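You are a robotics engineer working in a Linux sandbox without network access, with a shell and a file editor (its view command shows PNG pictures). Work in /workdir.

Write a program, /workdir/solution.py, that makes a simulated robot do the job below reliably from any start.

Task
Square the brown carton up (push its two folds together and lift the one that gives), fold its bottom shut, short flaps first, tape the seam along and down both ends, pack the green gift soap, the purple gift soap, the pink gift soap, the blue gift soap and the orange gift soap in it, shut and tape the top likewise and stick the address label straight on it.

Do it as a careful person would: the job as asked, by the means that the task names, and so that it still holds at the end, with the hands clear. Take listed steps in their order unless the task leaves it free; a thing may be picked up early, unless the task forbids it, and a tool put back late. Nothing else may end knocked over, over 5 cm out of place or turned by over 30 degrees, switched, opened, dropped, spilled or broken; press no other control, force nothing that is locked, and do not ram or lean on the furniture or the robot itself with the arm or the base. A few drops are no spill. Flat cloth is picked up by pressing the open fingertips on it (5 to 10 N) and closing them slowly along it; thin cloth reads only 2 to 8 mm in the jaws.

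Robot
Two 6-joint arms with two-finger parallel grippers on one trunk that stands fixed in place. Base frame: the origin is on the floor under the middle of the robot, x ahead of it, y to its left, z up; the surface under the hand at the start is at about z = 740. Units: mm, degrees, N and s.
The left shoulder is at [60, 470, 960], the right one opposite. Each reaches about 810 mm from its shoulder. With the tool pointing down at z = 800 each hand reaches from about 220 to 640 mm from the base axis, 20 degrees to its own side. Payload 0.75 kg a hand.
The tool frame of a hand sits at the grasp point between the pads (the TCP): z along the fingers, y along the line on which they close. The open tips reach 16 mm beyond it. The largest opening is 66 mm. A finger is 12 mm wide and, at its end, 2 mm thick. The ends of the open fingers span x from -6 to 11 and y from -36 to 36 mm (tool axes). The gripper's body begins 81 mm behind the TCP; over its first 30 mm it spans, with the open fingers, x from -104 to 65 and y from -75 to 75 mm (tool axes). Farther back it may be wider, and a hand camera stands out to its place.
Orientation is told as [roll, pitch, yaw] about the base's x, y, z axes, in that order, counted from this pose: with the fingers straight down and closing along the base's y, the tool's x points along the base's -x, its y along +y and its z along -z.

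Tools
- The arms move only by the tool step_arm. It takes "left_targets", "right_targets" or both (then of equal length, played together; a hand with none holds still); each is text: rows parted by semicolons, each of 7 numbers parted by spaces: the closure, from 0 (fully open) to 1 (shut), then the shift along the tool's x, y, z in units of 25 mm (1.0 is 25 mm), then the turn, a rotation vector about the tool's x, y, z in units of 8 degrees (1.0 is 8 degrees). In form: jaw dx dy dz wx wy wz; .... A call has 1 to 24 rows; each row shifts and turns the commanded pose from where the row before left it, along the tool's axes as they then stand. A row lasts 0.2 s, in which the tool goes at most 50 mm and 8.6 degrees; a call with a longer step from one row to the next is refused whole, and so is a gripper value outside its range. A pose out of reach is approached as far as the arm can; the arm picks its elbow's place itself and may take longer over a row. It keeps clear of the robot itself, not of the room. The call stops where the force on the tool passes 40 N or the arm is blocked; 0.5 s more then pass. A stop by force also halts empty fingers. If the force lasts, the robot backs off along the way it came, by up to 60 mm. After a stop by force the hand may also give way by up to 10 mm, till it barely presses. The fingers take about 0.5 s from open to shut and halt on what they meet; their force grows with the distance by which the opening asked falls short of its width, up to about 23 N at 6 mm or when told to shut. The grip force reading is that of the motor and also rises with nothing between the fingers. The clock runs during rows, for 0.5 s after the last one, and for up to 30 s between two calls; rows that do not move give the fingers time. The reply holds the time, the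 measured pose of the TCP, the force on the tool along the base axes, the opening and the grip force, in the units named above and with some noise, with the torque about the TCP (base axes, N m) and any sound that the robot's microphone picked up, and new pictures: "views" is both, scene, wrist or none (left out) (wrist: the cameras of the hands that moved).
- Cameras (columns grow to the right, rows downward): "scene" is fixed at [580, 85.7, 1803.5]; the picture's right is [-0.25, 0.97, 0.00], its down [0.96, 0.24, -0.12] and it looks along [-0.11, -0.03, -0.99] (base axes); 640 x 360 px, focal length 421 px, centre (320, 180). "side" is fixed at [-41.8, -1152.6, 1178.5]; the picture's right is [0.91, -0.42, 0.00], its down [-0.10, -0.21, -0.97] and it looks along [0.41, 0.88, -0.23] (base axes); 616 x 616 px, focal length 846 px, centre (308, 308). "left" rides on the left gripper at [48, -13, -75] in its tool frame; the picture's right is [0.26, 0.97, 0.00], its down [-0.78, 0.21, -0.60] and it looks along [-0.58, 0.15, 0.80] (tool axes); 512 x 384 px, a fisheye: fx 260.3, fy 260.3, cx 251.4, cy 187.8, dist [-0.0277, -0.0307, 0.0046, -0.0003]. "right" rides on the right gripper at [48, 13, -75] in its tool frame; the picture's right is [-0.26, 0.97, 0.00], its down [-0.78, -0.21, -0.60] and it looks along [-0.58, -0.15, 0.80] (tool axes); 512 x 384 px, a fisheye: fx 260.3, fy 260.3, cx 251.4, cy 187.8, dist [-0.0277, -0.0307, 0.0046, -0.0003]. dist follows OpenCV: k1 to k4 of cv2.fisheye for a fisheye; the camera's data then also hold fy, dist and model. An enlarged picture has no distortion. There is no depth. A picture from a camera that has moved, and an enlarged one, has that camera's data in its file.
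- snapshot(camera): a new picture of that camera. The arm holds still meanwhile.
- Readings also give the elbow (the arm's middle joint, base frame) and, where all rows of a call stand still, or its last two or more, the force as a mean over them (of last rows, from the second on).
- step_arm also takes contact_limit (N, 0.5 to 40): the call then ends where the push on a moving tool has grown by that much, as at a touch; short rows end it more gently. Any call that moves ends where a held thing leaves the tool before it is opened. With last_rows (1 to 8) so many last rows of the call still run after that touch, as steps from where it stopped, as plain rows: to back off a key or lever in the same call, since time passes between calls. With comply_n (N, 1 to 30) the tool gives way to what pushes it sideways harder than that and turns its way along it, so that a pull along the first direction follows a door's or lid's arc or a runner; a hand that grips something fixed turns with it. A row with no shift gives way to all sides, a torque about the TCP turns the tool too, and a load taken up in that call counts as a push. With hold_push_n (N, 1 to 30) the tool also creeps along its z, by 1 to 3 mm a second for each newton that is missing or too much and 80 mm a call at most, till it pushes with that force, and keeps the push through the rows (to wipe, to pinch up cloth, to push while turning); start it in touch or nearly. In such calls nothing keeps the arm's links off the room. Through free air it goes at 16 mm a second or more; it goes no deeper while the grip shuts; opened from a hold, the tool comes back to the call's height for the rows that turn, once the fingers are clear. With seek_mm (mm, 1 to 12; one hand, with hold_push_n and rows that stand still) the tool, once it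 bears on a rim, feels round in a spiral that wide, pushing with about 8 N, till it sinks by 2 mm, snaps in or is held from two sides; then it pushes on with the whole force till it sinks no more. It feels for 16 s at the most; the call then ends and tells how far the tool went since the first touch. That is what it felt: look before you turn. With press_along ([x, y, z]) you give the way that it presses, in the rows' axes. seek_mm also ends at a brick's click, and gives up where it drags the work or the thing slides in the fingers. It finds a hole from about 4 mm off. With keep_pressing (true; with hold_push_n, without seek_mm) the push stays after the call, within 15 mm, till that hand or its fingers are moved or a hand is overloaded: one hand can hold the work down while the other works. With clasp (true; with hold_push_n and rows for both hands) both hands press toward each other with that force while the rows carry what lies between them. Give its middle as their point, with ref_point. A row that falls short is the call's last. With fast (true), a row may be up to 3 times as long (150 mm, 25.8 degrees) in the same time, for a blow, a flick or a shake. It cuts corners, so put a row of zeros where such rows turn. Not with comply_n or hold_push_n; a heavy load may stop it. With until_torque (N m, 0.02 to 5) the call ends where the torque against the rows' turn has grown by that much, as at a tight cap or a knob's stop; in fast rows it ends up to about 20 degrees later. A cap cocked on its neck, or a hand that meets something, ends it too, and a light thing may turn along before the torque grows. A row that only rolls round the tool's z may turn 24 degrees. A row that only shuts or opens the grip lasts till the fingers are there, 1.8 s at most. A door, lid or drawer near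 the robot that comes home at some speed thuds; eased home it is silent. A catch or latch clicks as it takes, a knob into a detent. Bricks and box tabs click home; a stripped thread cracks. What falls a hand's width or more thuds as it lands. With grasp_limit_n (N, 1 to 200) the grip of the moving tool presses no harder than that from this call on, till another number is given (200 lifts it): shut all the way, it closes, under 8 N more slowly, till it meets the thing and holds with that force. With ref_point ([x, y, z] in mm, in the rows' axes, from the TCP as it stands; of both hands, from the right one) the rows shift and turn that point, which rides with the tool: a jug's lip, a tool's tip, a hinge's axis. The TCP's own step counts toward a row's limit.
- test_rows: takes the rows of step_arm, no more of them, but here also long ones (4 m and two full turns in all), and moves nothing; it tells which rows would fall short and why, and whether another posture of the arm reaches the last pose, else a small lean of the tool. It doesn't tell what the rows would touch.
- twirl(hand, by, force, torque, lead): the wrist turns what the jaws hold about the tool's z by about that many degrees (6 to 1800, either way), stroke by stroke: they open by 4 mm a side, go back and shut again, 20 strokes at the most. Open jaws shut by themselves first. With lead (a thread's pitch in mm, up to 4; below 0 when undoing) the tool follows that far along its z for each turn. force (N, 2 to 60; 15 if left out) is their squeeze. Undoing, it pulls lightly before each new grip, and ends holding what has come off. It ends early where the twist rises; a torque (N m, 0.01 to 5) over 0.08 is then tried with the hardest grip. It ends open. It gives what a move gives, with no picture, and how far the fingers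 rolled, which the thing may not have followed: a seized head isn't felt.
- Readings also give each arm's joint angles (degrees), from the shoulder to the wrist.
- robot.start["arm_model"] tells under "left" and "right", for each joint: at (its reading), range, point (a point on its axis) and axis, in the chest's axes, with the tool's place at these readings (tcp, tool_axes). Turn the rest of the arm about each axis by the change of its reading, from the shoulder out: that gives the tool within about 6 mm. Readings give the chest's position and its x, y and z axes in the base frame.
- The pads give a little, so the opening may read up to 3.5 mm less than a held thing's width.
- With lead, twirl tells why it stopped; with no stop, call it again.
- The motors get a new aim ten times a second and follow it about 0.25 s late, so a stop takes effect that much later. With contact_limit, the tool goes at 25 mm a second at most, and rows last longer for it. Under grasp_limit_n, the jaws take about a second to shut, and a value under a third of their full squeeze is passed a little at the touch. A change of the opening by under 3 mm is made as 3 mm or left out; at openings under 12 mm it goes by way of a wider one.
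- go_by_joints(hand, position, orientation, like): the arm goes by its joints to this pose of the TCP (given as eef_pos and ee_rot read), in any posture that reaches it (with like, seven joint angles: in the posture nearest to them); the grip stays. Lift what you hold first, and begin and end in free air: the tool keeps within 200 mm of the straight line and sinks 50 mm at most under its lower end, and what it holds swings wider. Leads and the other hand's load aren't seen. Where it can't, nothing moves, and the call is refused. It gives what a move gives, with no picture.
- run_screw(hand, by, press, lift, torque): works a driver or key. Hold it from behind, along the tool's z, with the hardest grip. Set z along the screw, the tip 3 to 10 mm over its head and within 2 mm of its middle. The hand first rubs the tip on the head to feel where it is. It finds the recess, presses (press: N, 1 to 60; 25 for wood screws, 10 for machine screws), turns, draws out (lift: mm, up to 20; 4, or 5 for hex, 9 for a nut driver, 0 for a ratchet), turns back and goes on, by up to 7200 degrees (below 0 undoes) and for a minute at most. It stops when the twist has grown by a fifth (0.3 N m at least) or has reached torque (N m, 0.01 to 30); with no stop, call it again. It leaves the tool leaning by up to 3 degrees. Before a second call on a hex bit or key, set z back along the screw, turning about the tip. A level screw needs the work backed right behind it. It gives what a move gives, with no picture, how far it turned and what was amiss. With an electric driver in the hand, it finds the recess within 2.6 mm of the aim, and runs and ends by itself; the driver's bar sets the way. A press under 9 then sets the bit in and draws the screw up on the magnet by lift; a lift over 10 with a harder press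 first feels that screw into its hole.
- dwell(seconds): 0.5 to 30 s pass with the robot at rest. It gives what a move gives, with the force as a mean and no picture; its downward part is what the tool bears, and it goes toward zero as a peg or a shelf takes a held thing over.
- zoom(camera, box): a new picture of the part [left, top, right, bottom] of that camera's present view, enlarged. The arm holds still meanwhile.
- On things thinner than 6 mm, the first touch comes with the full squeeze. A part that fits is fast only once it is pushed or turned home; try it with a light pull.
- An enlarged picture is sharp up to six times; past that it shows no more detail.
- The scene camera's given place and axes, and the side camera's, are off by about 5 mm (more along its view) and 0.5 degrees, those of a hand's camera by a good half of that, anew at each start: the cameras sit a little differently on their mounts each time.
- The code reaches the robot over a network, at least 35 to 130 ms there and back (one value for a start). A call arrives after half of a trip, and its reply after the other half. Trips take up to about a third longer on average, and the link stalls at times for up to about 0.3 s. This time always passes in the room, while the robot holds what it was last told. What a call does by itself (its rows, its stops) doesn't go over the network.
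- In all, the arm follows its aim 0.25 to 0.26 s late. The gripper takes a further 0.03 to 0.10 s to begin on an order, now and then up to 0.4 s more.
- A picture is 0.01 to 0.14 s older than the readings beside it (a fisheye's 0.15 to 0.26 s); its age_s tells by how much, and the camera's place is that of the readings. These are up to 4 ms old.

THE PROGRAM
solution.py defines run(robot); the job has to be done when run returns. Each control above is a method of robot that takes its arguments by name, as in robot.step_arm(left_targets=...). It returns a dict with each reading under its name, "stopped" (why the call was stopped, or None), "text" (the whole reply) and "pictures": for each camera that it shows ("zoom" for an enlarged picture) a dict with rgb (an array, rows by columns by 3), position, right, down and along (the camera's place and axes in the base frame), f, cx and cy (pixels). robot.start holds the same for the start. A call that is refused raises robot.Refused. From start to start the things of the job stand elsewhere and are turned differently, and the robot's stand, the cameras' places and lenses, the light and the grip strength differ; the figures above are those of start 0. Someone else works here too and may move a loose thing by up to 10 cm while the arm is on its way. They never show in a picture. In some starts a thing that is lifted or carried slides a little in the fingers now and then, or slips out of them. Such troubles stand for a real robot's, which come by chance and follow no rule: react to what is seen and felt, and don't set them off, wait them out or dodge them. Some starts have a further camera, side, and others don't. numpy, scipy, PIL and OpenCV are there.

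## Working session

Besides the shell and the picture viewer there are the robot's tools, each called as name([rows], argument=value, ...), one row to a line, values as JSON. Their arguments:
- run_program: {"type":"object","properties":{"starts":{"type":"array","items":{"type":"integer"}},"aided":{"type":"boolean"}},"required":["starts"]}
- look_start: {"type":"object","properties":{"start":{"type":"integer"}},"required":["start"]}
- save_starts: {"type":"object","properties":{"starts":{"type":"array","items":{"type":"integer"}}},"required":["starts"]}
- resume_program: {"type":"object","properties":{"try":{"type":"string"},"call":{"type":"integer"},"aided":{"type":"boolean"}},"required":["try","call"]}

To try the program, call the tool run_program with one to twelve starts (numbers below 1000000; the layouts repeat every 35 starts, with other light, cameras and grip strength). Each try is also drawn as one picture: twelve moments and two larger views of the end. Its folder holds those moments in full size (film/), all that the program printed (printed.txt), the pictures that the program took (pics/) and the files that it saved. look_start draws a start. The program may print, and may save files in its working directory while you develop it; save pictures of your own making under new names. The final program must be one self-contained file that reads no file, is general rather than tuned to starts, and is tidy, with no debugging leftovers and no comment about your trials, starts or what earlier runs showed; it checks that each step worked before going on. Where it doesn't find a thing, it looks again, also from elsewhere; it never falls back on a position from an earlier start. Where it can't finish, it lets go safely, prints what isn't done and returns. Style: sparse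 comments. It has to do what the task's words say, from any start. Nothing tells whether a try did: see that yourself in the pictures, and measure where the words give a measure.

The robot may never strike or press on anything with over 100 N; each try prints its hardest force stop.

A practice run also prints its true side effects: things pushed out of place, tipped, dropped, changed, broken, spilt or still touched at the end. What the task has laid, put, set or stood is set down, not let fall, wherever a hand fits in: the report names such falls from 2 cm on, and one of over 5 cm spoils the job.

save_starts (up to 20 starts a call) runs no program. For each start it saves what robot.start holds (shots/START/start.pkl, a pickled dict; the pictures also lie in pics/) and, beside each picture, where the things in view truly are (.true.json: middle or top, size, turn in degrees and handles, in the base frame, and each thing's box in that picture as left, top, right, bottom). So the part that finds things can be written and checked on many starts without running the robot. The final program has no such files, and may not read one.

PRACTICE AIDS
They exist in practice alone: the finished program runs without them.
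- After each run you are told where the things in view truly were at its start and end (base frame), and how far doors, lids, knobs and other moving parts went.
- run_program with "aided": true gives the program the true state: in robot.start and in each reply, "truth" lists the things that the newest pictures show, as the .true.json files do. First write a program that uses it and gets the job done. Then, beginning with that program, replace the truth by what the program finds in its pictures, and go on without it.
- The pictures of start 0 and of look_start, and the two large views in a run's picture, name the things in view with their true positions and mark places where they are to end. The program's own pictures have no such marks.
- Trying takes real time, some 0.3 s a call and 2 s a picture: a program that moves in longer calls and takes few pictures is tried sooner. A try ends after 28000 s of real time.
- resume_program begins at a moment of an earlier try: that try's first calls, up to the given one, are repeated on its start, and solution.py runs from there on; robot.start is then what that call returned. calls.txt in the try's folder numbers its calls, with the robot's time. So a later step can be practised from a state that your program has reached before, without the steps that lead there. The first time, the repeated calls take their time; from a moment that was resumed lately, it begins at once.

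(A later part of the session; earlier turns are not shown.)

```bash
cd /workdir && wc -l f/*.py && cat mk3.sh && grep -n "\-UP)" f/h_job.py
```

```text
  135 f/a_geo.py
  367 f/b_arm.py
  149 f/c_pic.py
  146 f/d_fit.py
   96 f/e_see.py
  343 f/g_job.py
  256 f/h_job.py
    6 f/i_run.py
 1498 total
#!/bin/bash
# mk3.sh 'args of drive'
cd /workdir; cat f/*.py dev/over.py dev/log.py $2 > solution.py; printf "\ndef run(robot): drive(robot,$1)\n" >> solution.py; python3 -m py_compile solution.py
205:        grip = To(label.at(*LABEL_GRIP, 2), frame(aim(label.angle + 75, 14)[:, 2], -UP), .65)
218:        laid = To(at, turn(box.n, -10) @ frame(aim(box.angle - 15, 14)[:, 2], -UP))
```

```bash
cd /workdir && cat f/a_geo.py f/b_arm.py
```

```text
"""Square up a flat carton, shut and tape its bottom, pack five soaps, shut and tape its top, label it.

Units are mm, degrees, N and s. Places are those that the scene camera sees; each arm is tied to them
by showing that camera its fingertips.
"""
from itertools import product, zip_longest
from typing import NamedTuple

import cv2
import numpy as np
from scipy.optimize import least_squares, linear_sum_assignment
from scipy.spatial.transform import Rotation


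class Trouble(Exception):
    """A step did not go as planned."""


# ---------------------------------------------------------------------------------------- geometry

def vec(*values):
    return np.array(values, float)


ZERO, UP = vec(0, 0, 0), vec(0, 0, 1)
TABLE = 740
FINGERS_DOWN = np.diag([-1.0, 1.0, -1.0])
norm = np.linalg.norm


def sin(angle):
    return np.sin(np.radians(angle))


def cos(angle):
    return np.cos(np.radians(angle))


def tan(angle):
    return np.tan(np.radians(angle))


def atan(y, x):
    return np.degrees(np.arctan2(y, x))


def acos(value):
    return np.degrees(np.arccos(np.clip(value, -1, 1)))


def wrap(angle, period=360):
    return (angle + period / 2) % period - period / 2


def unit(vector):
    return vector / norm(vector)


def bearing(vector):
    return atan(vector[1], vector[0])


def heading(angle):
    return vec(cos(angle), sin(angle), 0)


def level(point, z):
    return vec(point[0], point[1], z)


def rot_y(angle):
    c, s = cos(angle), sin(angle)
    return np.array([[c, 0, s], [0, 1, 0], [-s, 0, c]])


def rot_z(angle):
    c, s = cos(angle), sin(angle)
    return np.array([[c, -s, 0], [s, c, 0], [0, 0, 1]])


def turn(axis, angle=1):
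    return Rotation.from_rotvec(np.radians(axis * angle)).as_matrix()


def turn_between(first, second):
    return np.degrees(Rotation.from_matrix(first.T @ second).as_rotvec())


def aim(azimuth, dip, roll=0):
    """Tool axes with the fingers pointing toward `azimuth` and `dip` degrees below level."""
    return rot_z(azimuth) @ rot_y(90 + dip) @ rot_z(roll)


def frame(fingers, closing):
    z = unit(fingers)
    y = unit(closing - z * (closing @ z))
    return np.column_stack([np.cross(y, z), y, z])


class Thing(NamedTuple):
    """Something that lies level, and the bearing of its length."""
    middle: np.ndarray
    angle: float

    def at(self, along, across, up=0):
        return self.middle + rot_z(self.angle) @ vec(along, across, up)

    def ahead(self, points):
        return (points - self.middle) @ heading(self.angle)


class To(NamedTuple):
    """A waypoint of a hand's working point; what is None stays as it is."""
    at: np.ndarray = None
    rot: np.ndarray = None
    jaw: float = None
    push: np.ndarray = None

    def by(self, shift):
        return self._replace(at=self.at + shift)

    def pushing(self, force):
        return self._replace(push=force)

    def shut(self, jaw=1):
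        return self._replace(jaw=jaw)

    def then(self, way):
        return To(*(old if new is None else new for old, new in zip(self, way)))

    def toward(self, end, part):
        return To(self.at + (end.at - self.at) * part, self.rot @ turn(turn_between(self.rot, end.rot), part),
                  end.jaw, self.push + (end.push - self.push) * part)


# -------------------------------------------------------------------------------------------- arms

JOINT_RANGE = np.array([[-175, 175], [-104, 70], [2, 178], [-175, 175], [-105, 126], [-175, 175]], float)
STIFFNESS = vec(77, 477, 409, 18, 67, 19)           # N m / rad
SAG = vec(0, .11, .1, .6, .35, 0)                   # degrees / N m
STICTION = vec(.13, .29, .2, .18, .24, .13)         # degrees
STICTION_LOADED = vec(0, .055, .045, 0, 0, 0)       # degrees / N m
UPPER_ARM, FOREARM, HAND = vec(60, 0, 300), 300, 199.7
REACH = 558                                         # shoulder to wrist; farther out the joints bind
TIP = vec(0, 0, 16)
HAND_OUTLINE = np.array([(x, side * y, z) for side in (-1, 1) for x, y, z in (
    (0, 36, 16), (25, 75, -73), (-25, 75, -73), (25, 75, -98), (-25, 75, -98), (65, 25, -70),
    (-110, 25, -96), (-110, 25, -138), (45, 35, -200), (-45, 35, -200))], float)
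CLUTTER_TOP = 850


class Row(NamedTuple):
    """Joint angles that are wanted, and those that must be ordered to get them from soft joints."""
    wanted: np.ndarray
    ordered: np.ndarray
    jaw: float
    push: np.ndarray
    slack: np.ndarray


def margin(q):
    return np.minimum(q - JOINT_RANGE[:, 0], JOINT_RANGE[:, 1] - q).min()


class Arm:
    def __init__(self, rig, name):
        self.rig, self.name = rig, name
        self.side = 1 if name == "right" else -1
        self.shoulder = vec(60, -470 * self.side, 960)
        self.zero = np.zeros(6)     # how far the joints truly stand from their readings
        self.bias = np.zeros(6)
        self.busy = False
        self.empty()
        self.read(rig.robot.start)
        self.rest(0)

    def empty(self):
        self.tip, self.load, self.held = TIP, 0, np.zeros((0, 3))

    def pose(self, q):
        tcp, rot, _ = self.forward(q)
        return To(tcp + rot @ self.tip, rot, self.row.jaw, self.row.push)

    @property
    def at(self):
        return self.pose(self.q).at

    @property
    def rot(self):
        return self.pose(self.q).rot

    @property
    def goal(self):
        return self.pose(self.row.wanted)

    @property
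    def lag(self):
        return self.goal.at - self.at

    def read(self, reply):
        rot = Rotation.from_euler("xyz", reply[self.name + "_ee_rot"], True).as_matrix() @ FINGERS_DOWN
        self.gap = reply[self.name + "_finger_gap"]
        self.q = np.delete(vec(*reply[self.name + "_joint angles"]), 2)
        for q in self.inverse(To(reply[self.name + "_eef_pos"] + rot @ self.tip, rot)):
            finer = wrap(q + self.zero)
            if abs(finer[4]) > 8 and np.abs(finer - self.q).max() < 5:
                self.q = finer

    def rest(self, jaw):
        self.row, self.synced = Row(self.q, self.q, jaw, ZERO, np.zeros(6)), False

    def forward(self, q):
        """The TCP, the tool's axes, and a point and an axis for each joint."""
        s, q = self.side, q + self.zero
        waist = rot_z(s * q[0])
        forearm = waist @ rot_y(q[1] + q[2])
        rolled = forearm @ rot_z(s * q[3])
        rot = rolled @ rot_y(q[4]) @ rot_z(s * q[5])
        shoulder = self.shoulder
        elbow = shoulder + waist @ rot_y(q[1]) @ UPPER_ARM
        wrist = elbow + FOREARM * forearm[:, 2]
        points = np.array([shoulder, shoulder, elbow, wrist, wrist, wrist])
        axes = np.array([s * UP, waist[:, 1], waist[:, 1], s * forearm[:, 2], rolled[:, 1], s * rot[:, 2]])
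        return wrist + HAND * rot[:, 2], rot, (points, axes)

    def wrist(self, pose):
        return pose.at - pose.rot @ (self.tip + HAND * UP) - self.shoulder

    def eased(self, pose):
        """The pose, with the hand leant back about its working point as far as the arm's reach asks."""
        wrist, point = self.wrist(pose), pose.at - self.shoulder
        if norm(wrist) <= REACH:
            return pose
        hand, distance = norm(point - wrist), norm(point)
        lean = (acos(unit(point - wrist) @ unit(point))
                - acos((hand ** 2 + distance ** 2 - REACH ** 2) / (2 * hand * distance)))
        return pose._replace(rot=turn(unit(np.cross(wrist, point)), -min(lean, 35)) @ pose.rot)

    def inverse(self, pose):
        """The joint angles for a pose, with the wrist bent either way."""
        wrist, upper, crank = self.wrist(pose), norm(UPPER_ARM), atan(UPPER_ARM[0], UPPER_ARM[2])
        span = norm(wrist)
        if span > upper + FOREARM - 1:
            return []
        waist = bearing(wrist)
        lean = acos(wrist[2] / span) - acos((upper ** 2 + span ** 2 - FOREARM ** 2) / (2 * upper * span))
        bend = acos((span ** 2 - upper ** 2 - FOREARM ** 2) / (2 * upper * FOREARM))
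        w = (rot_z(waist) @ rot_y(lean + bend)).T @ pose.rot
        return [wrap(vec(self.side * waist, lean - crank, bend + crank, self.side * atan(s * w[1, 2], s * w[0, 2]),
                         s * acos(w[2, 2]), self.side * atan(s * w[2, 1], -s * w[2, 0])) - self.zero) for s in (1, -1)]

    def track(self, poses, q):
        """Joint angles along poses, going on from q without regard to the joints' ranges."""
        path = []
        for pose in poses:
            steps = [wrap(other - q) for other in self.inverse(self.eased(pose))]
            if not steps:
                raise Trouble(f"the {self.name} hand cannot reach {pose.at.round()}")
            q = q + min(steps, key=lambda step: np.abs(step).max())
            path.append(q)

    def postures(self, poses):
        """For each way to bend the wrist: its least margin along poses, and its angles at the first."""
        poses = [pose.pushing(ZERO) for pose in poses]
        fine = poses[:1] + [a.toward(b, t) for a, b in zip(poses, poses[1:]) for t in (.25, .5, .75, 1)]
        if any(not self.inverse(self.eased(pose)) for pose in fine):
            return []
        paths = [self.track(fine, q) for q in self.inverse(self.eased(poses[0]))]
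        return [(min(min(margin(q), 2 * abs(q[4])) for q in path), path[0]) for path in paths]

    def jacobian(self, q):
        tcp, rot, (points, axes) = self.forward(q)
        return np.cross(axes, tcp + rot @ self.tip - points).T / 1000

    def gravity(self, q):
        tcp, rot, (points, axes) = self.forward(q)
        shoulder, elbow, wrist = points[1:4]
        masses = ((1, .8, shoulder + .8 * (elbow - shoulder)), (2, 1.1, (elbow + wrist) / 2),
                  (5, 1.1, wrist + 90 * rot[:, 2]), (5, self.load, tcp + 60 * rot[:, 2]))
        return sum(9.81e-3 * kg * np.cross(centre - points, axes)[:, 2] * (np.arange(6) <= last)
                   for last, kg, centre in masses)

    def rows(self, steps):
        """Turn (angles, jaw, push) steps into rows that make up for sag, friction and the push."""
        last, rows = self.row, []
        for q, jaw, push in steps:
            if margin(q) < 0 or np.abs(q - last.wanted).max() > 60:
                raise Trouble(f"the {self.name} wrist cannot turn that way")
            slack, weight = np.clip(last.slack + (q - last.wanted) / .04, -1, 1), self.gravity(q)
            ordered = (q + self.bias - SAG * weight + (STICTION + STICTION_LOADED * np.abs(weight)) * slack
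                       + np.degrees(self.jacobian(q).T @ push / STIFFNESS))
            count = self.count(last.ordered, ordered, 48, 8.4)
            rows += [Row(q, part, jaw, push, slack) for part in np.linspace(last.ordered, ordered, count + 1)[1:]]
            last = rows[-1]
        return rows

    def count(self, first, last, shift, angle):
        """How many rows a move by the joints needs to keep each within a shift and a turn."""
        parts = 1 + int(np.abs(last - first).max() / 10)
        poses = [self.forward(q - self.zero) for q in np.linspace(first, last, parts + 1)]
        return 1 + int(parts * max(max(norm(b[0] - a[0]) / shift, norm(turn_between(a[1], b[1])) / angle)
                                   for a, b in zip(poses, poses[1:])))

    def spell(self, rows):
        poses = [self.forward(row.ordered - self.zero) for row in [self.row] + rows]
        return ";".join(" ".join(f"{value:.5f}" for value in (
            row.jaw, *a[1].T @ (b[0] - a[0]) / 25, *turn_between(a[1], b[1]) / 8))
            for row, a, b in zip(rows, poses, poses[1:]))

    def sweep(self, postures, speed=220):
        steps, last = [], self.row.wanted
        for q in postures:
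            count = max(self.count(last, q, speed * .2, 7.8), int(np.abs(q - last).max() / 14) + 1)
            steps += [(part, self.row.jaw, ZERO) for part in np.linspace(last, q, count + 1)[1:]]
            last = q
        return steps

    def jump(self, wanted, ordered):
        tcp, rot, _ = self.forward(ordered - self.zero)
        self.rig.call("go_by_joints", hand=self.name, position=tcp.tolist(),
                      orientation=Rotation.from_matrix(rot @ FINGERS_DOWN).as_euler("xyz", True).tolist(),
                      like=np.insert(ordered, 2, 0).tolist())
        self.row, self.synced = self.row._replace(wanted=wanted, ordered=ordered), True

    def sync(self):
        """After a stop the robot's aim is only roughly known, and rows count from it."""
        if not self.synced:
            self.jump(self.row.wanted, self.row.ordered)

    def outline(self, q):
        tcp, rot, _ = self.forward(q)
        return tcp + np.vstack([HAND_OUTLINE, self.held]) @ rot.T

    def is_free(self, q):
        points = self.outline(q)
        other = self.rig.left if self is self.rig.right else self.rig.right
        elbow, wrist = other.forward(other.q)[2][0][2:4]
        links = np.vstack([np.linspace(elbow, wrist, 5), other.outline(other.q)])
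        return (points[:, 2] > self.rig.floor(points)).all() and norm(points[:, None] - links, axis=2).min() > 55

    def route(self, goal):
        """Postures that lead to `goal`, raised at the shoulder just enough to pass over everything."""
        for lifts in sorted(product(range(0, 73, 8), repeat=2), key=lambda pair: sum(pair) + max(pair) / 2):
            vias = [np.maximum(q - vec(0, lift, 0, 0, 0, 0), np.minimum(q, JOINT_RANGE[:, 0] + 25))
                    for q, lift in zip((self.row.wanted, goal), lifts)]
            if all(map(self.is_free, vias)) and all(map(self.is_free, np.linspace(*vias, 30))):
                return vias + [goal]
        raise Trouble(f"the {self.name} arm has no free way")

    def glide(self, postures):
        """Go through postures by the joints. Rows cannot pass a straight wrist, so that is jumped over."""
        self.bias, pending, last = np.zeros(6), [], self.row.wanted
        self.sync()
        for q in postures:
            if last[4] * q[4] < 0:
                before, after = (last + (q - last) * np.clip((abs(last[4]) + d) / abs(q - last)[4], 0, 1)
                                 for d in (-14, 14))
                self.rig.play({self: self.sweep(pending + [before])})
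                self.jump(after, after)
                pending = []
            pending.append(q)
            last = q
        self.rig.play({self: self.sweep(pending)})

    def posture(self, *poses):
        """The joint angles for the first pose that serve the later ones best."""
        choices = [(least, q) for least, q in self.postures(poses) if least > 0]
        if not choices:
            raise Trouble(f"the {self.name} hand cannot reach {poses[0].at.round()} and on")
        return max(choices, key=lambda c: min(c[0], 25) - np.abs(c[1] - self.q).max() / 50 + 4 * (c[1][4] > 0))[1]

    def travel(self, *poses):
        if poses[0].jaw is not None:
            self.row = self.row._replace(jaw=poses[0].jaw)
        self.glide(self.route(self.posture(*poses)))

    def approach(self, start, *later, back=UP * 70):
        self.travel(start.by(back), start, *later)
        self.go(start)

    def move(self, *way, **options):
        self.rig.move({self: way}, **options)

    def shift(self, *shifts, **options):
        start = self.goal.at
        self.move(*(To(start + total, push=ZERO) for total in np.cumsum(shifts, axis=0)), **options)

    def go(self, *way, **options):
        self.move(*way, **options)
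        self.rig.trim(self)

    def grip(self, jaw, rows=3, **options):
        self.rig.play({self: [(self.row.wanted, jaw, self.row.push)] * rows}, **options)

    def feel(self, reach, way=-UP):
        """Creep along `way` until the hand stays behind, and give the point where it rests."""
        start, lag = self.goal.at, max(self.lag @ way, 0)
        for depth in np.arange(3, reach + 3, 3):
            self.move(To(start + way * depth), speed=15)
            if self.lag @ way > lag + 2.5:
                return self.at
        raise Trouble(f"the {self.name} hand felt nothing")


class Rig:
    """Both arms, and the room that they have to keep clear of."""

    def __init__(self, robot):
        self.robot, self.sounds = robot, []
        self.left, self.right = self.arms = Arm(self, "left"), Arm(self, "right")
        self.card, self.carton = Thing(vec(540, 0, TABLE), 0), None

    def floor(self, points):
        """How high a travelling hand must stay over these places."""
        floor = np.clip(TABLE + 1.6 * (self.card.ahead(points) + 40), CLUTTER_TOP, 1040)
        if self.carton is not None:
            floor = np.maximum(floor, self.carton.roof(points))
        return floor

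    def call(self, tool, **options):
        try:
            reply = getattr(self.robot, tool)(**options)
        except self.robot.Refused as refusal:
            raise Trouble(f"{tool} was refused: {refusal}") from None
        for line in reply["text"].splitlines():
            if line.startswith("heard:"):
                self.sounds += line[6:].replace(",", " ").split()
        for arm in self.arms if "left_eef_pos" in reply else ():
            arm.read(reply)
            if reply["stopped"]:
                arm.rest(arm.row.jaw)
            if arm.name + " hand out of reach" in reply["text"]:
                arm.synced = False
        if reply["stopped"]:
            raise Trouble(reply["stopped"])
        return reply

    def play(self, paths, **options):
        paths = {arm: arm.rows(steps) for arm, steps in paths.items()}
        count = max(map(len, paths.values()))
        for first in range(0, count, 24):
            targets = {}
            for arm, rows in paths.items():
                rows = (rows + rows[-1:] * count)[first:min(first + 24, count)]
                targets[arm.name + "_targets"], arm.row = arm.spell(rows), rows[-1]
            self.call("step_arm", views="none", **targets, **options)

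    def move(self, ways, speed=100, spin=38, **options):
        """Take the hands through their waypoints on straight lines, in step with each other."""
        now, poses = {arm: arm.goal for arm in ways}, {arm: [] for arm in ways}
        for stage in zip_longest(*ways.values(), fillvalue=To()):
            legs = {arm: (now[arm], now[arm].then(way)) for arm, way in zip(ways, stage)}
            count = int(np.ceil(max(max(5 * norm(b.at - a.at) / speed, 5 * norm(turn_between(a.rot, b.rot)) / spin,
                                        norm(b.push - a.push) / 3, 1) for a, b in legs.values())))
            for arm, (start, end) in legs.items():
                poses[arm] += [start.toward(end, (i + 1) / count) for i in range(count)]
                now[arm] = end
        self.play({arm: [(q, pose.jaw, pose.push) for q, pose in zip(arm.track(path, arm.row.wanted), path)]
                   for arm, path in poses.items()}, **options)

    def trim(self, *arms):
        """Work off what is left of the hands' lag in free air."""
        for _ in range(2):
            arms = [arm for arm in arms if norm(arm.lag) > 1]
            for arm in arms:
                error, slack = arm.row.wanted - arm.q, arm.row.slack
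                off = np.abs(error) > .05
                arm.bias = np.clip(arm.bias + .7 * error * off * (np.abs(slack) > .99), -.35, .35)
                arm.row = arm.row._replace(slack=np.where(off, np.sign(error), slack))
            if arms:
                self.move({arm: [To()] * 2 for arm in arms})

    def follow(self, ways, tolerance=5, tries=3, most=12):
        """Like move, against a resistance: the push grows with the lag, up to `most` each way."""
        for stage in zip(*ways.values()):
            for _ in range(tries):
                steps = {}
                for arm, way in zip(ways, stage):
                    jacobian = arm.jacobian(arm.q)
                    give, axes = np.linalg.eigh(1000 * (jacobian / STIFFNESS) @ jacobian.T)
                    push = axes.T @ arm.row.push + .7 * np.minimum(1 / give, 1.2) * (axes.T @ arm.lag)
                    steps[arm] = [way.pushing(axes @ np.clip(push, -most, most))]
                self.move(steps, speed=60)
                if all(norm(arm.lag) < tolerance for arm in ways):
                    break

    def wait(self, seconds):
        self.call("dwell", seconds=seconds)

    def tuck(self, *arms):
        """Fold arms away, out of the scene camera's sight and each other's way."""
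        routes = {}
        for arm in arms or [arm for arm in self.arms if not arm.busy]:
            goal = np.r_[-50, -45, 122, arm.row.wanted[3:]]
            if np.abs(goal - arm.row.wanted).max() > 1:
                arm.sync()
                arm.bias, routes[arm] = np.zeros(6), arm.sweep(arm.route(goal), speed=235)
        if routes:
            self.play(routes)
```

```bash
cd /workdir && sed -i '205s/-UP)/UP)/; 218s/-UP))/UP))/' f/h_job.py && cat f/c_pic.py f/d_fit.py f/e_see.py
```

```text
# ---------------------------------------------------------------------------------------- pictures

class Picture:
    def __init__(self, data, error=np.zeros(6)):
        self.rgb = np.asarray(data["rgb"])
        self.place = vec(*data["position"]) + error[:3]
        self.axes = np.array([data[name] for name in ("right", "down", "along")], float) @ turn(error[3:]).T
        self.focal, self.centre = data["f"], vec(data["cx"], data["cy"])

    def pixel(self, points):
        local = (points - self.place) @ self.axes.T
        return self.centre + self.focal * local[..., :2] / np.maximum(local[..., 2:], 1)

    def scale(self, point):
        """Pixels to the millimetre."""
        return self.focal / ((point - self.place) @ self.axes[2])

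    def point(self, pixels, z):
        rays = (pixels - self.centre) / self.focal @ self.axes[:2] + self.axes[2]
        return self.place + rays * (z - self.place[2]) / rays[..., 2:]

    def colours(self, points):
        return cv2.remap(self.rgb, self.pixel(points).astype(np.float32), None, cv2.INTER_LINEAR).astype(np.float32)


def grid(centre, angle, half_length, half_width, step):
    """Level points round `centre`: rows follow each other along `angle`, columns to the left of it."""
    along, across = (np.arange(-half, half + step / 2, step)[:, None] for half in (half_length, half_width))
    return centre + (along * heading(angle))[:, None] + across * heading(angle + 90)


def polygon(corners, shape):
    mask = np.zeros(shape, np.uint8)
    cv2.fillConvexPoly(mask, cv2.convexHull(np.round(corners * 16).astype(np.int32)), 255, cv2.LINE_AA, 4)
    return mask.astype(np.float32) / 255


class Eye:
    """The scene camera. It is tied to the arms by the fingertips that it has seen."""

    SPREAD = np.r_[[6] * 3, [.5] * 3, [1.3, .4, .4, 3, 1.7, 3] * 2]
    SHOWN = ((67, 51, 69, -72, 81, 73), (76, 47, 87, -99, 52, 85), (61, 42, 98, 26, -32, 27),
             (41, 58, 64, -102, -71, 18), (29, 35, 101, -81, -53, 47))

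    def __init__(self, rig):
        self.rig, self.error = rig, np.zeros(6)
        self.whole = rig.robot.start["pictures"]["scene"]
        self.sights = []

    def overview(self):
        return Picture(self.rig.call("snapshot", camera="scene")["pictures"]["scene"], self.error)

    def zoom(self, point, span):
        whole = Picture(self.whole, self.error)
        size = vec(*whole.rgb.shape[1::-1])
        half = size / 2 * min(span * whole.scale(point) / size[1], 1)
        middle = np.clip(whole.pixel(point), half, size - half)
        box = [int(value) for value in (*middle - half, *middle + half)]
        return self.rig.call("zoom", camera="scene", box=box)["pictures"]["zoom"]

    def close_up(self, point, span):
        return Picture(self.zoom(point, span), self.error)

    def glance(self, arm):
        """A picture of what lies before a hand's fingers."""
        data = self.rig.call("zoom", camera=arm.name, box=[76, 30, 436, 300])["pictures"]["zoom"]
        (tcp, rot, _), (read_tcp, read_rot, _) = arm.forward(arm.q), arm.forward(arm.q - arm.zero)
        place, twist = vec(*data["position"]), rot @ read_rot.T
        return Picture(data, np.r_[tcp + twist @ (place - read_tcp) - place, turn_between(np.eye(3), twist)])

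    def from_hand(self, point):
        arm = min(self.rig.arms, key=lambda arm: norm(point - arm.shoulder) + 1000 * arm.busy)
        rot = aim(bearing(point - arm.shoulder), 86)
        arm.empty()
        arm.travel(To(point + rot @ vec(130, 0, -160), rot, 0))
        arm.grip(0, rows=1)
        picture = self.glance(arm)
        self.rig.tuck(arm)
        return picture

    def find(self, name, finder, point, span):
        """What `finder` makes of a picture of a place; failing that, of a wider one, then of one from a hand."""
        for view in (lambda: self.close_up(point, span), lambda: self.close_up(point, 1.5 * span),
                     lambda: self.from_hand(point)):
            found = finder(view())
            if found:
                return found
        raise Trouble(f"{name} was not found")

    def survey(self):
        for arm in self.rig.arms:
            seen = sum(self.show(arm, q) for q in self.SHOWN)
            self.rig.tuck(arm)
            if seen < 3:
                raise Trouble(f"the scene camera did not see the {arm.name} fingers")

    def show(self, arm, q):
        arm.row = arm.row._replace(jaw=0)
        arm.glide(arm.route(vec(*q)))
        arm.grip(0, rows=1)
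        data = self.zoom(arm.at, 190)
        pixels = find_fingertips(Picture(data, self.error), *arm.forward(arm.q)[:2])
        if pixels is not None:
            self.sights.append((arm, arm.q, data, pixels))
            self.refit()
        return pixels is not None

    def refit(self):
        def misfit(errors):
            self.error, self.rig.left.zero, self.rig.right.zero = np.split(errors * self.SPREAD, 3)
            misses = []
            for arm, q, data, pixels in self.sights:
                tcp, rot, _ = arm.forward(q)
                picture = Picture(data, self.error)
                first, second = (picture.pixel(tcp + OPEN_TIPS @ rot.T) - pixels) / picture.scale(tcp)
                misses += [*(first + second) / 2, *(first - second)]
            return np.r_[errors, 2.5 * np.arcsinh(np.array(misses) / 2.5)]

        misfit(least_squares(misfit, np.zeros(18)).x)


OPEN_TIPS = np.array([(2.7, -34, 13.3), (2.7, 34, 13.3)])


def find_fingertips(picture, tcp, rot):
    """The pixels of the open fingers' two tips, dark against wood or card."""
    scale = picture.scale(tcp)
    half, span, play = (int(mm * scale) for mm in (30, 45, 4))
    warmth = picture.rgb @ np.float32([1, 0, -.8])
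    places, matches = picture.pixel(tcp + OPEN_TIPS @ rot.T), []
    for side, tip, place in zip((-1, 1), OPEN_TIPS, places):
        def finger(length, grow):
            sections = ((grow, 5, -1, 1), (-length, 5 + .35 * length, .07 * length - 1, .48 * length + 1))
            corners = [(a * (x + grow), side * y, z) for z, x, inside, outside in sections
                       for a in (-1, 1) for y in (inside - grow, outside + grow)]
            return polygon(picture.pixel(tcp + (tip + corners) @ rot.T) - place + half, (2 * half + 1,) * 2)

        inner, outer = finger(16, 0), finger(16, 3) * (1 - finger(40, 0))
        patch = cv2.getRectSubPix(warmth, (2 * (half + span) + 1,) * 2, tuple(place))
        low, high = np.percentile(patch, [3, 80])
        behind = np.clip((patch - low) / (high - low) * 4 - 1.5, 0, 1).astype(np.float32)
        matches.append(cv2.matchTemplate(behind, outer / outer.sum() - inner / inner.sum(), cv2.TM_CCORR))
    both = sum(cv2.dilate(match, np.ones((2 * play + 1,) * 2)) for match in matches)
    near = polygon(cv2.minMaxLoc(both)[3] + (play + 1) * vec((-1, -1), (-1, 1), (1, -1), (1, 1)), both.shape)
    peaks = [cv2.minMaxLoc(match * near) for match in matches]
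    if min(peak[1] for peak in peaks) > .55:
        return places + np.array([peak[3] for peak in peaks]) - span


# --------------------------------------------------------------------------- shapes seen in pictures

class Edges:
    """How strongly, and which way, edges run in a picture; shapes made of quadrangles are fitted to it."""

    def __init__(self, picture, near):
        self.picture, self.scale = picture, picture.scale(near)
        tones = np.log(cv2.GaussianBlur(picture.rgb.astype(np.float32), (0, 0), max(.7 * self.scale, .7)) + 12)
        tones += 1.5 * (tones - tones.mean(axis=2, keepdims=True))
        down, right = np.gradient(tones, axis=(0, 1))
        strength = (right ** 2 + down ** 2).sum(axis=2)
        field = np.dstack([(down ** 2 - right ** 2).sum(axis=2), -2 * (right * down).sum(axis=2)])
        self.field = field / (strength + 8 * np.median(strength))[..., None]

    def visible(self, quads):
        """Sample places on the edges that nothing hides: the corners between which they lie, and where."""
        corners = quads.reshape(-1, 3)
        ends = np.roll(np.arange(len(corners)).reshape(-1, 4), -1, axis=1).ravel()
        counts = (norm(corners[ends] - corners, axis=1) / 8).astype(int) + 1
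        first = np.repeat(np.arange(len(corners)), counts)
        part = np.concatenate([(np.arange(count) + .5) / count for count in counts])[:, None]
        points = corners[first] + (corners[ends[first]] - corners[first]) * part
        rays = self.picture.place - points
        rays /= norm(rays, axis=1, keepdims=True)
        seen = ~np.tril(norm(points[:, None] - points, axis=2) < 3.5, -1).any(axis=1)
        for origin, one, _, other in quads:
            sides = np.broadcast_to(np.column_stack([one - origin, other - origin]), (len(points), 3, 2))
            hit = np.linalg.solve(np.dstack([sides, 1e-6 - rays]), (points - origin)[..., None])[..., 0]
            seen &= (np.abs(hit[:, :2] - .5).max(axis=1) > .495) | (hit[:, 2] < 2.5)
        return first[seen], ends[first][seen], part[seen]

    def scores(self, quads, samples, field):
        first, second, part = samples
        pixels = self.picture.pixel(quads.reshape(len(quads), -1, 3)).astype(np.float32)
        x, y = (pixels[:, second] - pixels[:, first]).transpose(2, 0, 1)
        found = cv2.remap(field, pixels[:, first] + np.dstack([x, y]) * part.astype(np.float32), None, cv2.INTER_LINEAR)
        return ((x * x - y * y) * found[..., 0] + 2 * x * y * found[..., 1]) / (x * x + y * y + 4)

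    def fit(self, shape, guess, span, lever):
        """The state within `span` of `guess` in which `shape` fits best, and how well (up to 1).

        `lever` tells how many millimetres the edges move for each unit of the state.
        """
        random = np.random.default_rng(0)
        count = int(np.clip(np.prod(np.maximum(span * lever / 2.5, 1)[:4]), 300, 40000))
        states, best = guess + span * random.uniform(-1, 1, (count, len(guess))), guess
        for blur in (5, 4, 3, 3, 2, 2, 1.5, 1.5, 1, 1, 1, 1):
            samples = self.visible(shape(best[None])[0])
            field = cv2.GaussianBlur(self.field, (0, 0), blur * self.scale)
            scores = np.concatenate([self.scores(shape(some), samples, field).mean(axis=1)
                                     for some in np.array_split(states, len(states) // 300)])
            order = np.argsort(-scores * (1 - .1 * (((states - guess) / (span + 1e-6)) ** 2).mean(axis=1)))
            elite, best = states[order[:10 + int(10 * blur)]], states[order[:4]].mean(axis=0)
            best = best if blur < 2 else elite[0]
            steps = random.normal(size=(500, len(guess))) * random.uniform(0, blur, (500, 1)) / lever
            states = np.vstack([elite, np.clip(np.resize(elite, steps.shape) + steps, guess - span, guess + span)])
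        return best, scores[order[0]]


def placed(points, states):
    """Points of a shape in the base frame, for states that begin with x, y and a turn."""
    x, y, angle = states[:, :3, None, None].transpose(1, 0, 2, 3)
    along, across, z = np.moveaxis(points, -1, 0)
    return np.stack([x + along * cos(angle) - across * sin(angle), y + along * sin(angle) + across * cos(angle),
                     z + 0 * x], axis=-1)


def block(length, width, bottom, top):
    """The shape of a block's top and sides; with no height, of a sheet."""
    ring = np.array([(-1, -1), (1, -1), (1, 1), (-1, 1)]) * vec(length, width) / 2
    quads = [[(*corner, top) for corner in ring]]
    if top > bottom:
        quads += [[(*a, bottom), (*b, bottom), (*b, top), (*a, top)] for a, b in zip(ring, np.roll(ring, -1, axis=0))]
    return lambda states: placed(np.array(quads), states)


LYING, ON_FLAPS, ON_END, STANDING = "lying", "on its flaps", "on its end", "standing"
LONG, SHORT, DEEP, FLAP = 111.5, 76.5, 48, 75


class Carton:
    """Where the carton is and how it is folded. On the table, `u` runs along it and `n` across it.

    Its state is x, y, the bearing of n, the angle between its walls, and how far the upper flaps at
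    +u, -u, +n and -n are folded in. A lying carton is placed by the middle of its lowest wall.
    """

    LEVER = vec(1, 1, 2, 1.8, 1, 1, 1, 1)

    def __init__(self, stance, place, angle, corner=90, flaps=(0, 0, 0, 0)):
        self.stance, self.angle, self.corner, self.flaps = stance, angle, corner, vec(*flaps)
        self.state = vec(place[0], place[1], angle, corner, *flaps)
        self.n, self.u = heading(angle), heading(angle + 90)
        self.height = {LYING: 0, ON_FLAPS: 2 * DEEP + FLAP - 2, ON_END: 2 * LONG, STANDING: 2 * DEEP - 1}[stance]
        self.top = level(place, TABLE + self.height)
        self.corners = self.panels(self.state[None]).reshape(-1, 3)
        self.middle = self.corners.reshape(4, 12, 3)[:, :4].mean(axis=(0, 1))

    def at(self, along, across, up):
        return self.top + self.u * along + self.n * across + UP * up

    def moved(self, place, angle):
        return Carton(self.stance, place, angle, self.corner, self.flaps)

    def folded(self, *flaps):
        return Carton(self.stance, self.top, self.angle, self.corner, flaps)

    def panels(self, states):
        count, quads = len(states), []
        lower = np.full(count, 0 if self.stance in (LYING, ON_FLAPS) else 90)
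        for upper, (out, depth, half, hinge) in zip(states[:, 4:].T, (
                (vec(1, 0, 0), LONG, SHORT, DEEP - 5), (vec(-1, 0, 0), LONG, SHORT, DEEP - 5),
                (vec(0, 1, 0), SHORT, LONG, DEEP - 1), (vec(0, -1, 0), SHORT, LONG, DEEP - 1))):
            side, foot = np.cross(UP, out), np.tile(out * (depth - 1), (count, 1))
            quads.append([foot + side * a * (half - 1) + UP * b * hinge for a, b in ((-1, -1), (1, -1), (1, 1), (-1, 1))])
            for way, angle in ((UP, upper[:, None]), (-UP, lower[:, None])):
                root, flap = foot + way * hinge, FLAP * (way * cos(angle) - out * sin(angle))
                quads.append([root + side * a * (half - 4) + b * flap for a, b in ((-1, 0), (1, 0), (1, 1), (-1, 1))])
        u, n, h = np.array(quads).transpose(3, 2, 0, 1)
        corner = states[:, 3, None, None]
        if self.stance == LYING:
            n = n + SHORT - 1
            points = h, u - n * cos(corner), TABLE + 3 + n * sin(corner) + np.minimum(n, 4) * cos(corner)
        elif self.stance == ON_END:
            points = n, -h, TABLE + LONG + u
        else:
            points = n * sin(corner), u - n * cos(corner), self.top[2] - DEEP + 1 + h
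        return placed(np.stack(points, axis=-1), states)

    def tumbled(self, place, rot, gap):
        """A function that takes a pose along as the carton is turned by `rot` and held `gap` above `place`."""
        middle = level(place, TABLE + gap - ((self.corners - self.middle) @ rot.T)[:, 2].min())
        return lambda pose: pose._replace(at=middle + rot @ (pose.at - self.middle), rot=rot @ pose.rot)

    def roof(self, points):
        """How high a travelling hand must stay over these places."""
        local, corners = ((p - self.top) @ np.array([self.u, self.n]).T for p in (points, self.corners))
        outside = np.maximum(corners.min(axis=0) - local, local - corners.max(axis=0)).max(axis=1)
        return np.where(outside < 35, self.corners[:, 2].max() + 22, 0)

    def fitted(self, edges, shift, swing, corner=0, flaps=0):
        span = np.r_[shift, shift, swing, corner, np.ones(4) * flaps]
        state, score = edges.fit(self.panels, self.state, span, self.LEVER)
        return Carton(self.stance, state, state[2], state[3], state[4:]), score


# ------------------------------------------------------------------------------ things on the table

LABEL_TOP, HANDLE_HEIGHT, HUB_TOP, SOAP_TOP = 824, 778, 807, 779
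WRAPPERS = {"green": 85, "purple": 295, "pink": 345, "blue": 220, "orange": 22}


def mean_over(image, step, angle, along, across):
    """At each cell of a grid, the image's mean over a turned rectangle that is given from that cell."""
    half = int(norm([np.abs(along).max(), np.abs(across).max()]) / step) + 1
    corners = np.array([rot_z(angle) @ vec(a, b, 0) for a in along for b in across])[:, 1::-1]
    kernel = polygon(corners / step + half, (2 * half + 1,) * 2)
    return cv2.filter2D(image, -1, kernel / kernel.sum())


def lighter_than_around(image, step, angle, parts, length, width):
    around = [mean_over(image, step, angle, along, across) for s in (-1, 1) for along, across in (
        (s * vec(length / 2 + 3, length / 2 + 10), vec(-.4, .4) * width),
        (vec(-.45, .45) * length, s * vec(width / 2 + 3, width / 2 + 10)))]
    inside = [mean_over(image, step, angle, vec(*part), vec(-.4, .4) * width) for part in parts]
    return np.min(inside, axis=0) - np.mean(around, axis=0) - np.std(around, axis=0)


def refined(picture, thing, shape, shift=8, swing=10):
    guess = vec(*thing.middle[:2], thing.angle)
    state, score = Edges(picture, thing.middle).fit(shape, guess, vec(shift, shift, swing), vec(1, 1, .7))
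    return Thing(level(state, thing.middle[2]), state[2]) if score > .25 else None


def find_label(picture, near, span, angle=0):
    """The white label, with its length within 20 degrees of `angle`."""
    points, angles = grid(near, 0, span, span, 3), angle + np.arange(-20, 21, 5)
    white = np.log(picture.colours(points)[..., 2] + 30)
    contrast = np.array([lighter_than_around(white, 3, a, ((-50, 0), (0, 50)), 114, 76) for a in angles])
    which, *cell = np.unravel_index(contrast.argmax(), contrast.shape)
    if contrast.max() > .15:
        return refined(picture, Thing(points[tuple(cell)], angles[which]), block(114, 76, near[2], near[2]))


def find_gun(picture, near):
    """The lying tape gun: the middle of its red handle, and the way from there along it to the roller."""
    points = grid(level(near, HANDLE_HEIGHT), 0, 280, 200, 2)
    red, green, blue = picture.colours(points).transpose(2, 0, 1)
    mask = ((green < .6 * red) & (green - blue < .22 * (red - blue)) & (red > 35)).astype(np.uint8)
    mask = cv2.morphologyEx(cv2.morphologyEx(mask, cv2.MORPH_CLOSE, np.ones((2, 2))), cv2.MORPH_OPEN, np.ones((3, 3)))
    handles, hubs = [], []
    for contour in cv2.findContours(mask, cv2.RETR_EXTERNAL, cv2.CHAIN_APPROX_SIMPLE)[0]:
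        (column, row), sides, _ = cv2.minAreaRect(contour)
        middle, (width, length) = points[0, 0] + 2 * vec(row, column, 0), 2 * np.sort(sides)
        if 105 < length < 165 and 14 < width < 52:
            handles.append(middle)
        elif 58 < width and length < 88:
            hubs.append(picture.point(picture.pixel(middle), HUB_TOP))
    for handle, hub in product(handles, hubs):
        if 108 < norm((hub - handle)[:2]) < 145:
            gun = Thing(handle, bearing(hub - handle) - atan(29, 122))
            return refined(picture, gun, block(129, 21, HANDLE_HEIGHT - 15, HANDLE_HEIGHT + 15), 6, 2)


def find_soaps(picture, near, span):
    """Soaps, by their two bare ends, which are lighter than what lies round them."""
    points, angles = grid(level(near, SOAP_TOP), 0, span, span, 3), np.arange(0, 180, 7.5)
    light = np.log(picture.colours(points)[..., 1] + 20)
    contrast = np.array([lighter_than_around(light, 3, a, ((-36, -26), (26, 36)), 78, 50) for a in angles])
    soaps = []
    while contrast.max() > .25:
        which, *cell = np.unravel_index(contrast.argmax(), contrast.shape)
        soap = Thing(points[tuple(cell)], angles[which])
        contrast[:, norm(points - soap.middle, axis=2) < 50] = 0
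        soaps.append(refined(picture, soap, block(77, 49, SOAP_TOP - 28, SOAP_TOP - 1)))
    return [soap for soap in soaps if soap]


def likeness(picture, soap):
    """How much of each wrapper's hue the soap's band shows; glare makes all of them small."""
    rgb = picture.colours(grid(soap.middle, soap.angle, 19, 20, 2))
    hue, saturation, _ = cv2.cvtColor(rgb, cv2.COLOR_RGB2HSV).reshape(-1, 3).T
    return np.array([np.mean(saturation * np.exp(-(wrap(hue - other) / 30) ** 2)) for other in WRAPPERS.values()])


def find_bounds(picture, carton):
    """How far ahead the table begins, and the foot of the card that stands behind the carton."""
    middle = level(vec(470, carton.at(-75, 0, 0)[1]), TABLE)
    points = grid(middle, 0, 300, 420, 2)
    red, _, blue = cv2.blur(picture.colours(points), (7, 3)).transpose(2, 0, 1)
    x, on_carton = points[:, 0, 0], norm(points - carton.top, axis=2) < 80
    warm = red - blue > .72 * np.median((red - blue)[on_carton])
    grey = 1 - blue / (red + 1) < .72 * np.median((1 - blue / (red + 1))[on_carton])
    grey &= (x > carton.top[0] + 60)[:, None]
    grey[-1] = True
    foot, beside = x[grey.argmax(axis=0)][130:-130], points[0, 130:-130, 1] - middle[1]
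    lines = np.array(list(product(x, np.arange(-15, 16))))
    near = np.maximum(4 - np.abs(lines[:, :1] - tan(lines[:, 1:]) * beside - foot), 0)
    ahead, angle = lines[(near * (foot < x[-1])).sum(axis=1).argmax()]
    return np.median(x[warm.argmax(axis=0)]), Thing(vec(ahead, middle[1], TABLE), angle)
```

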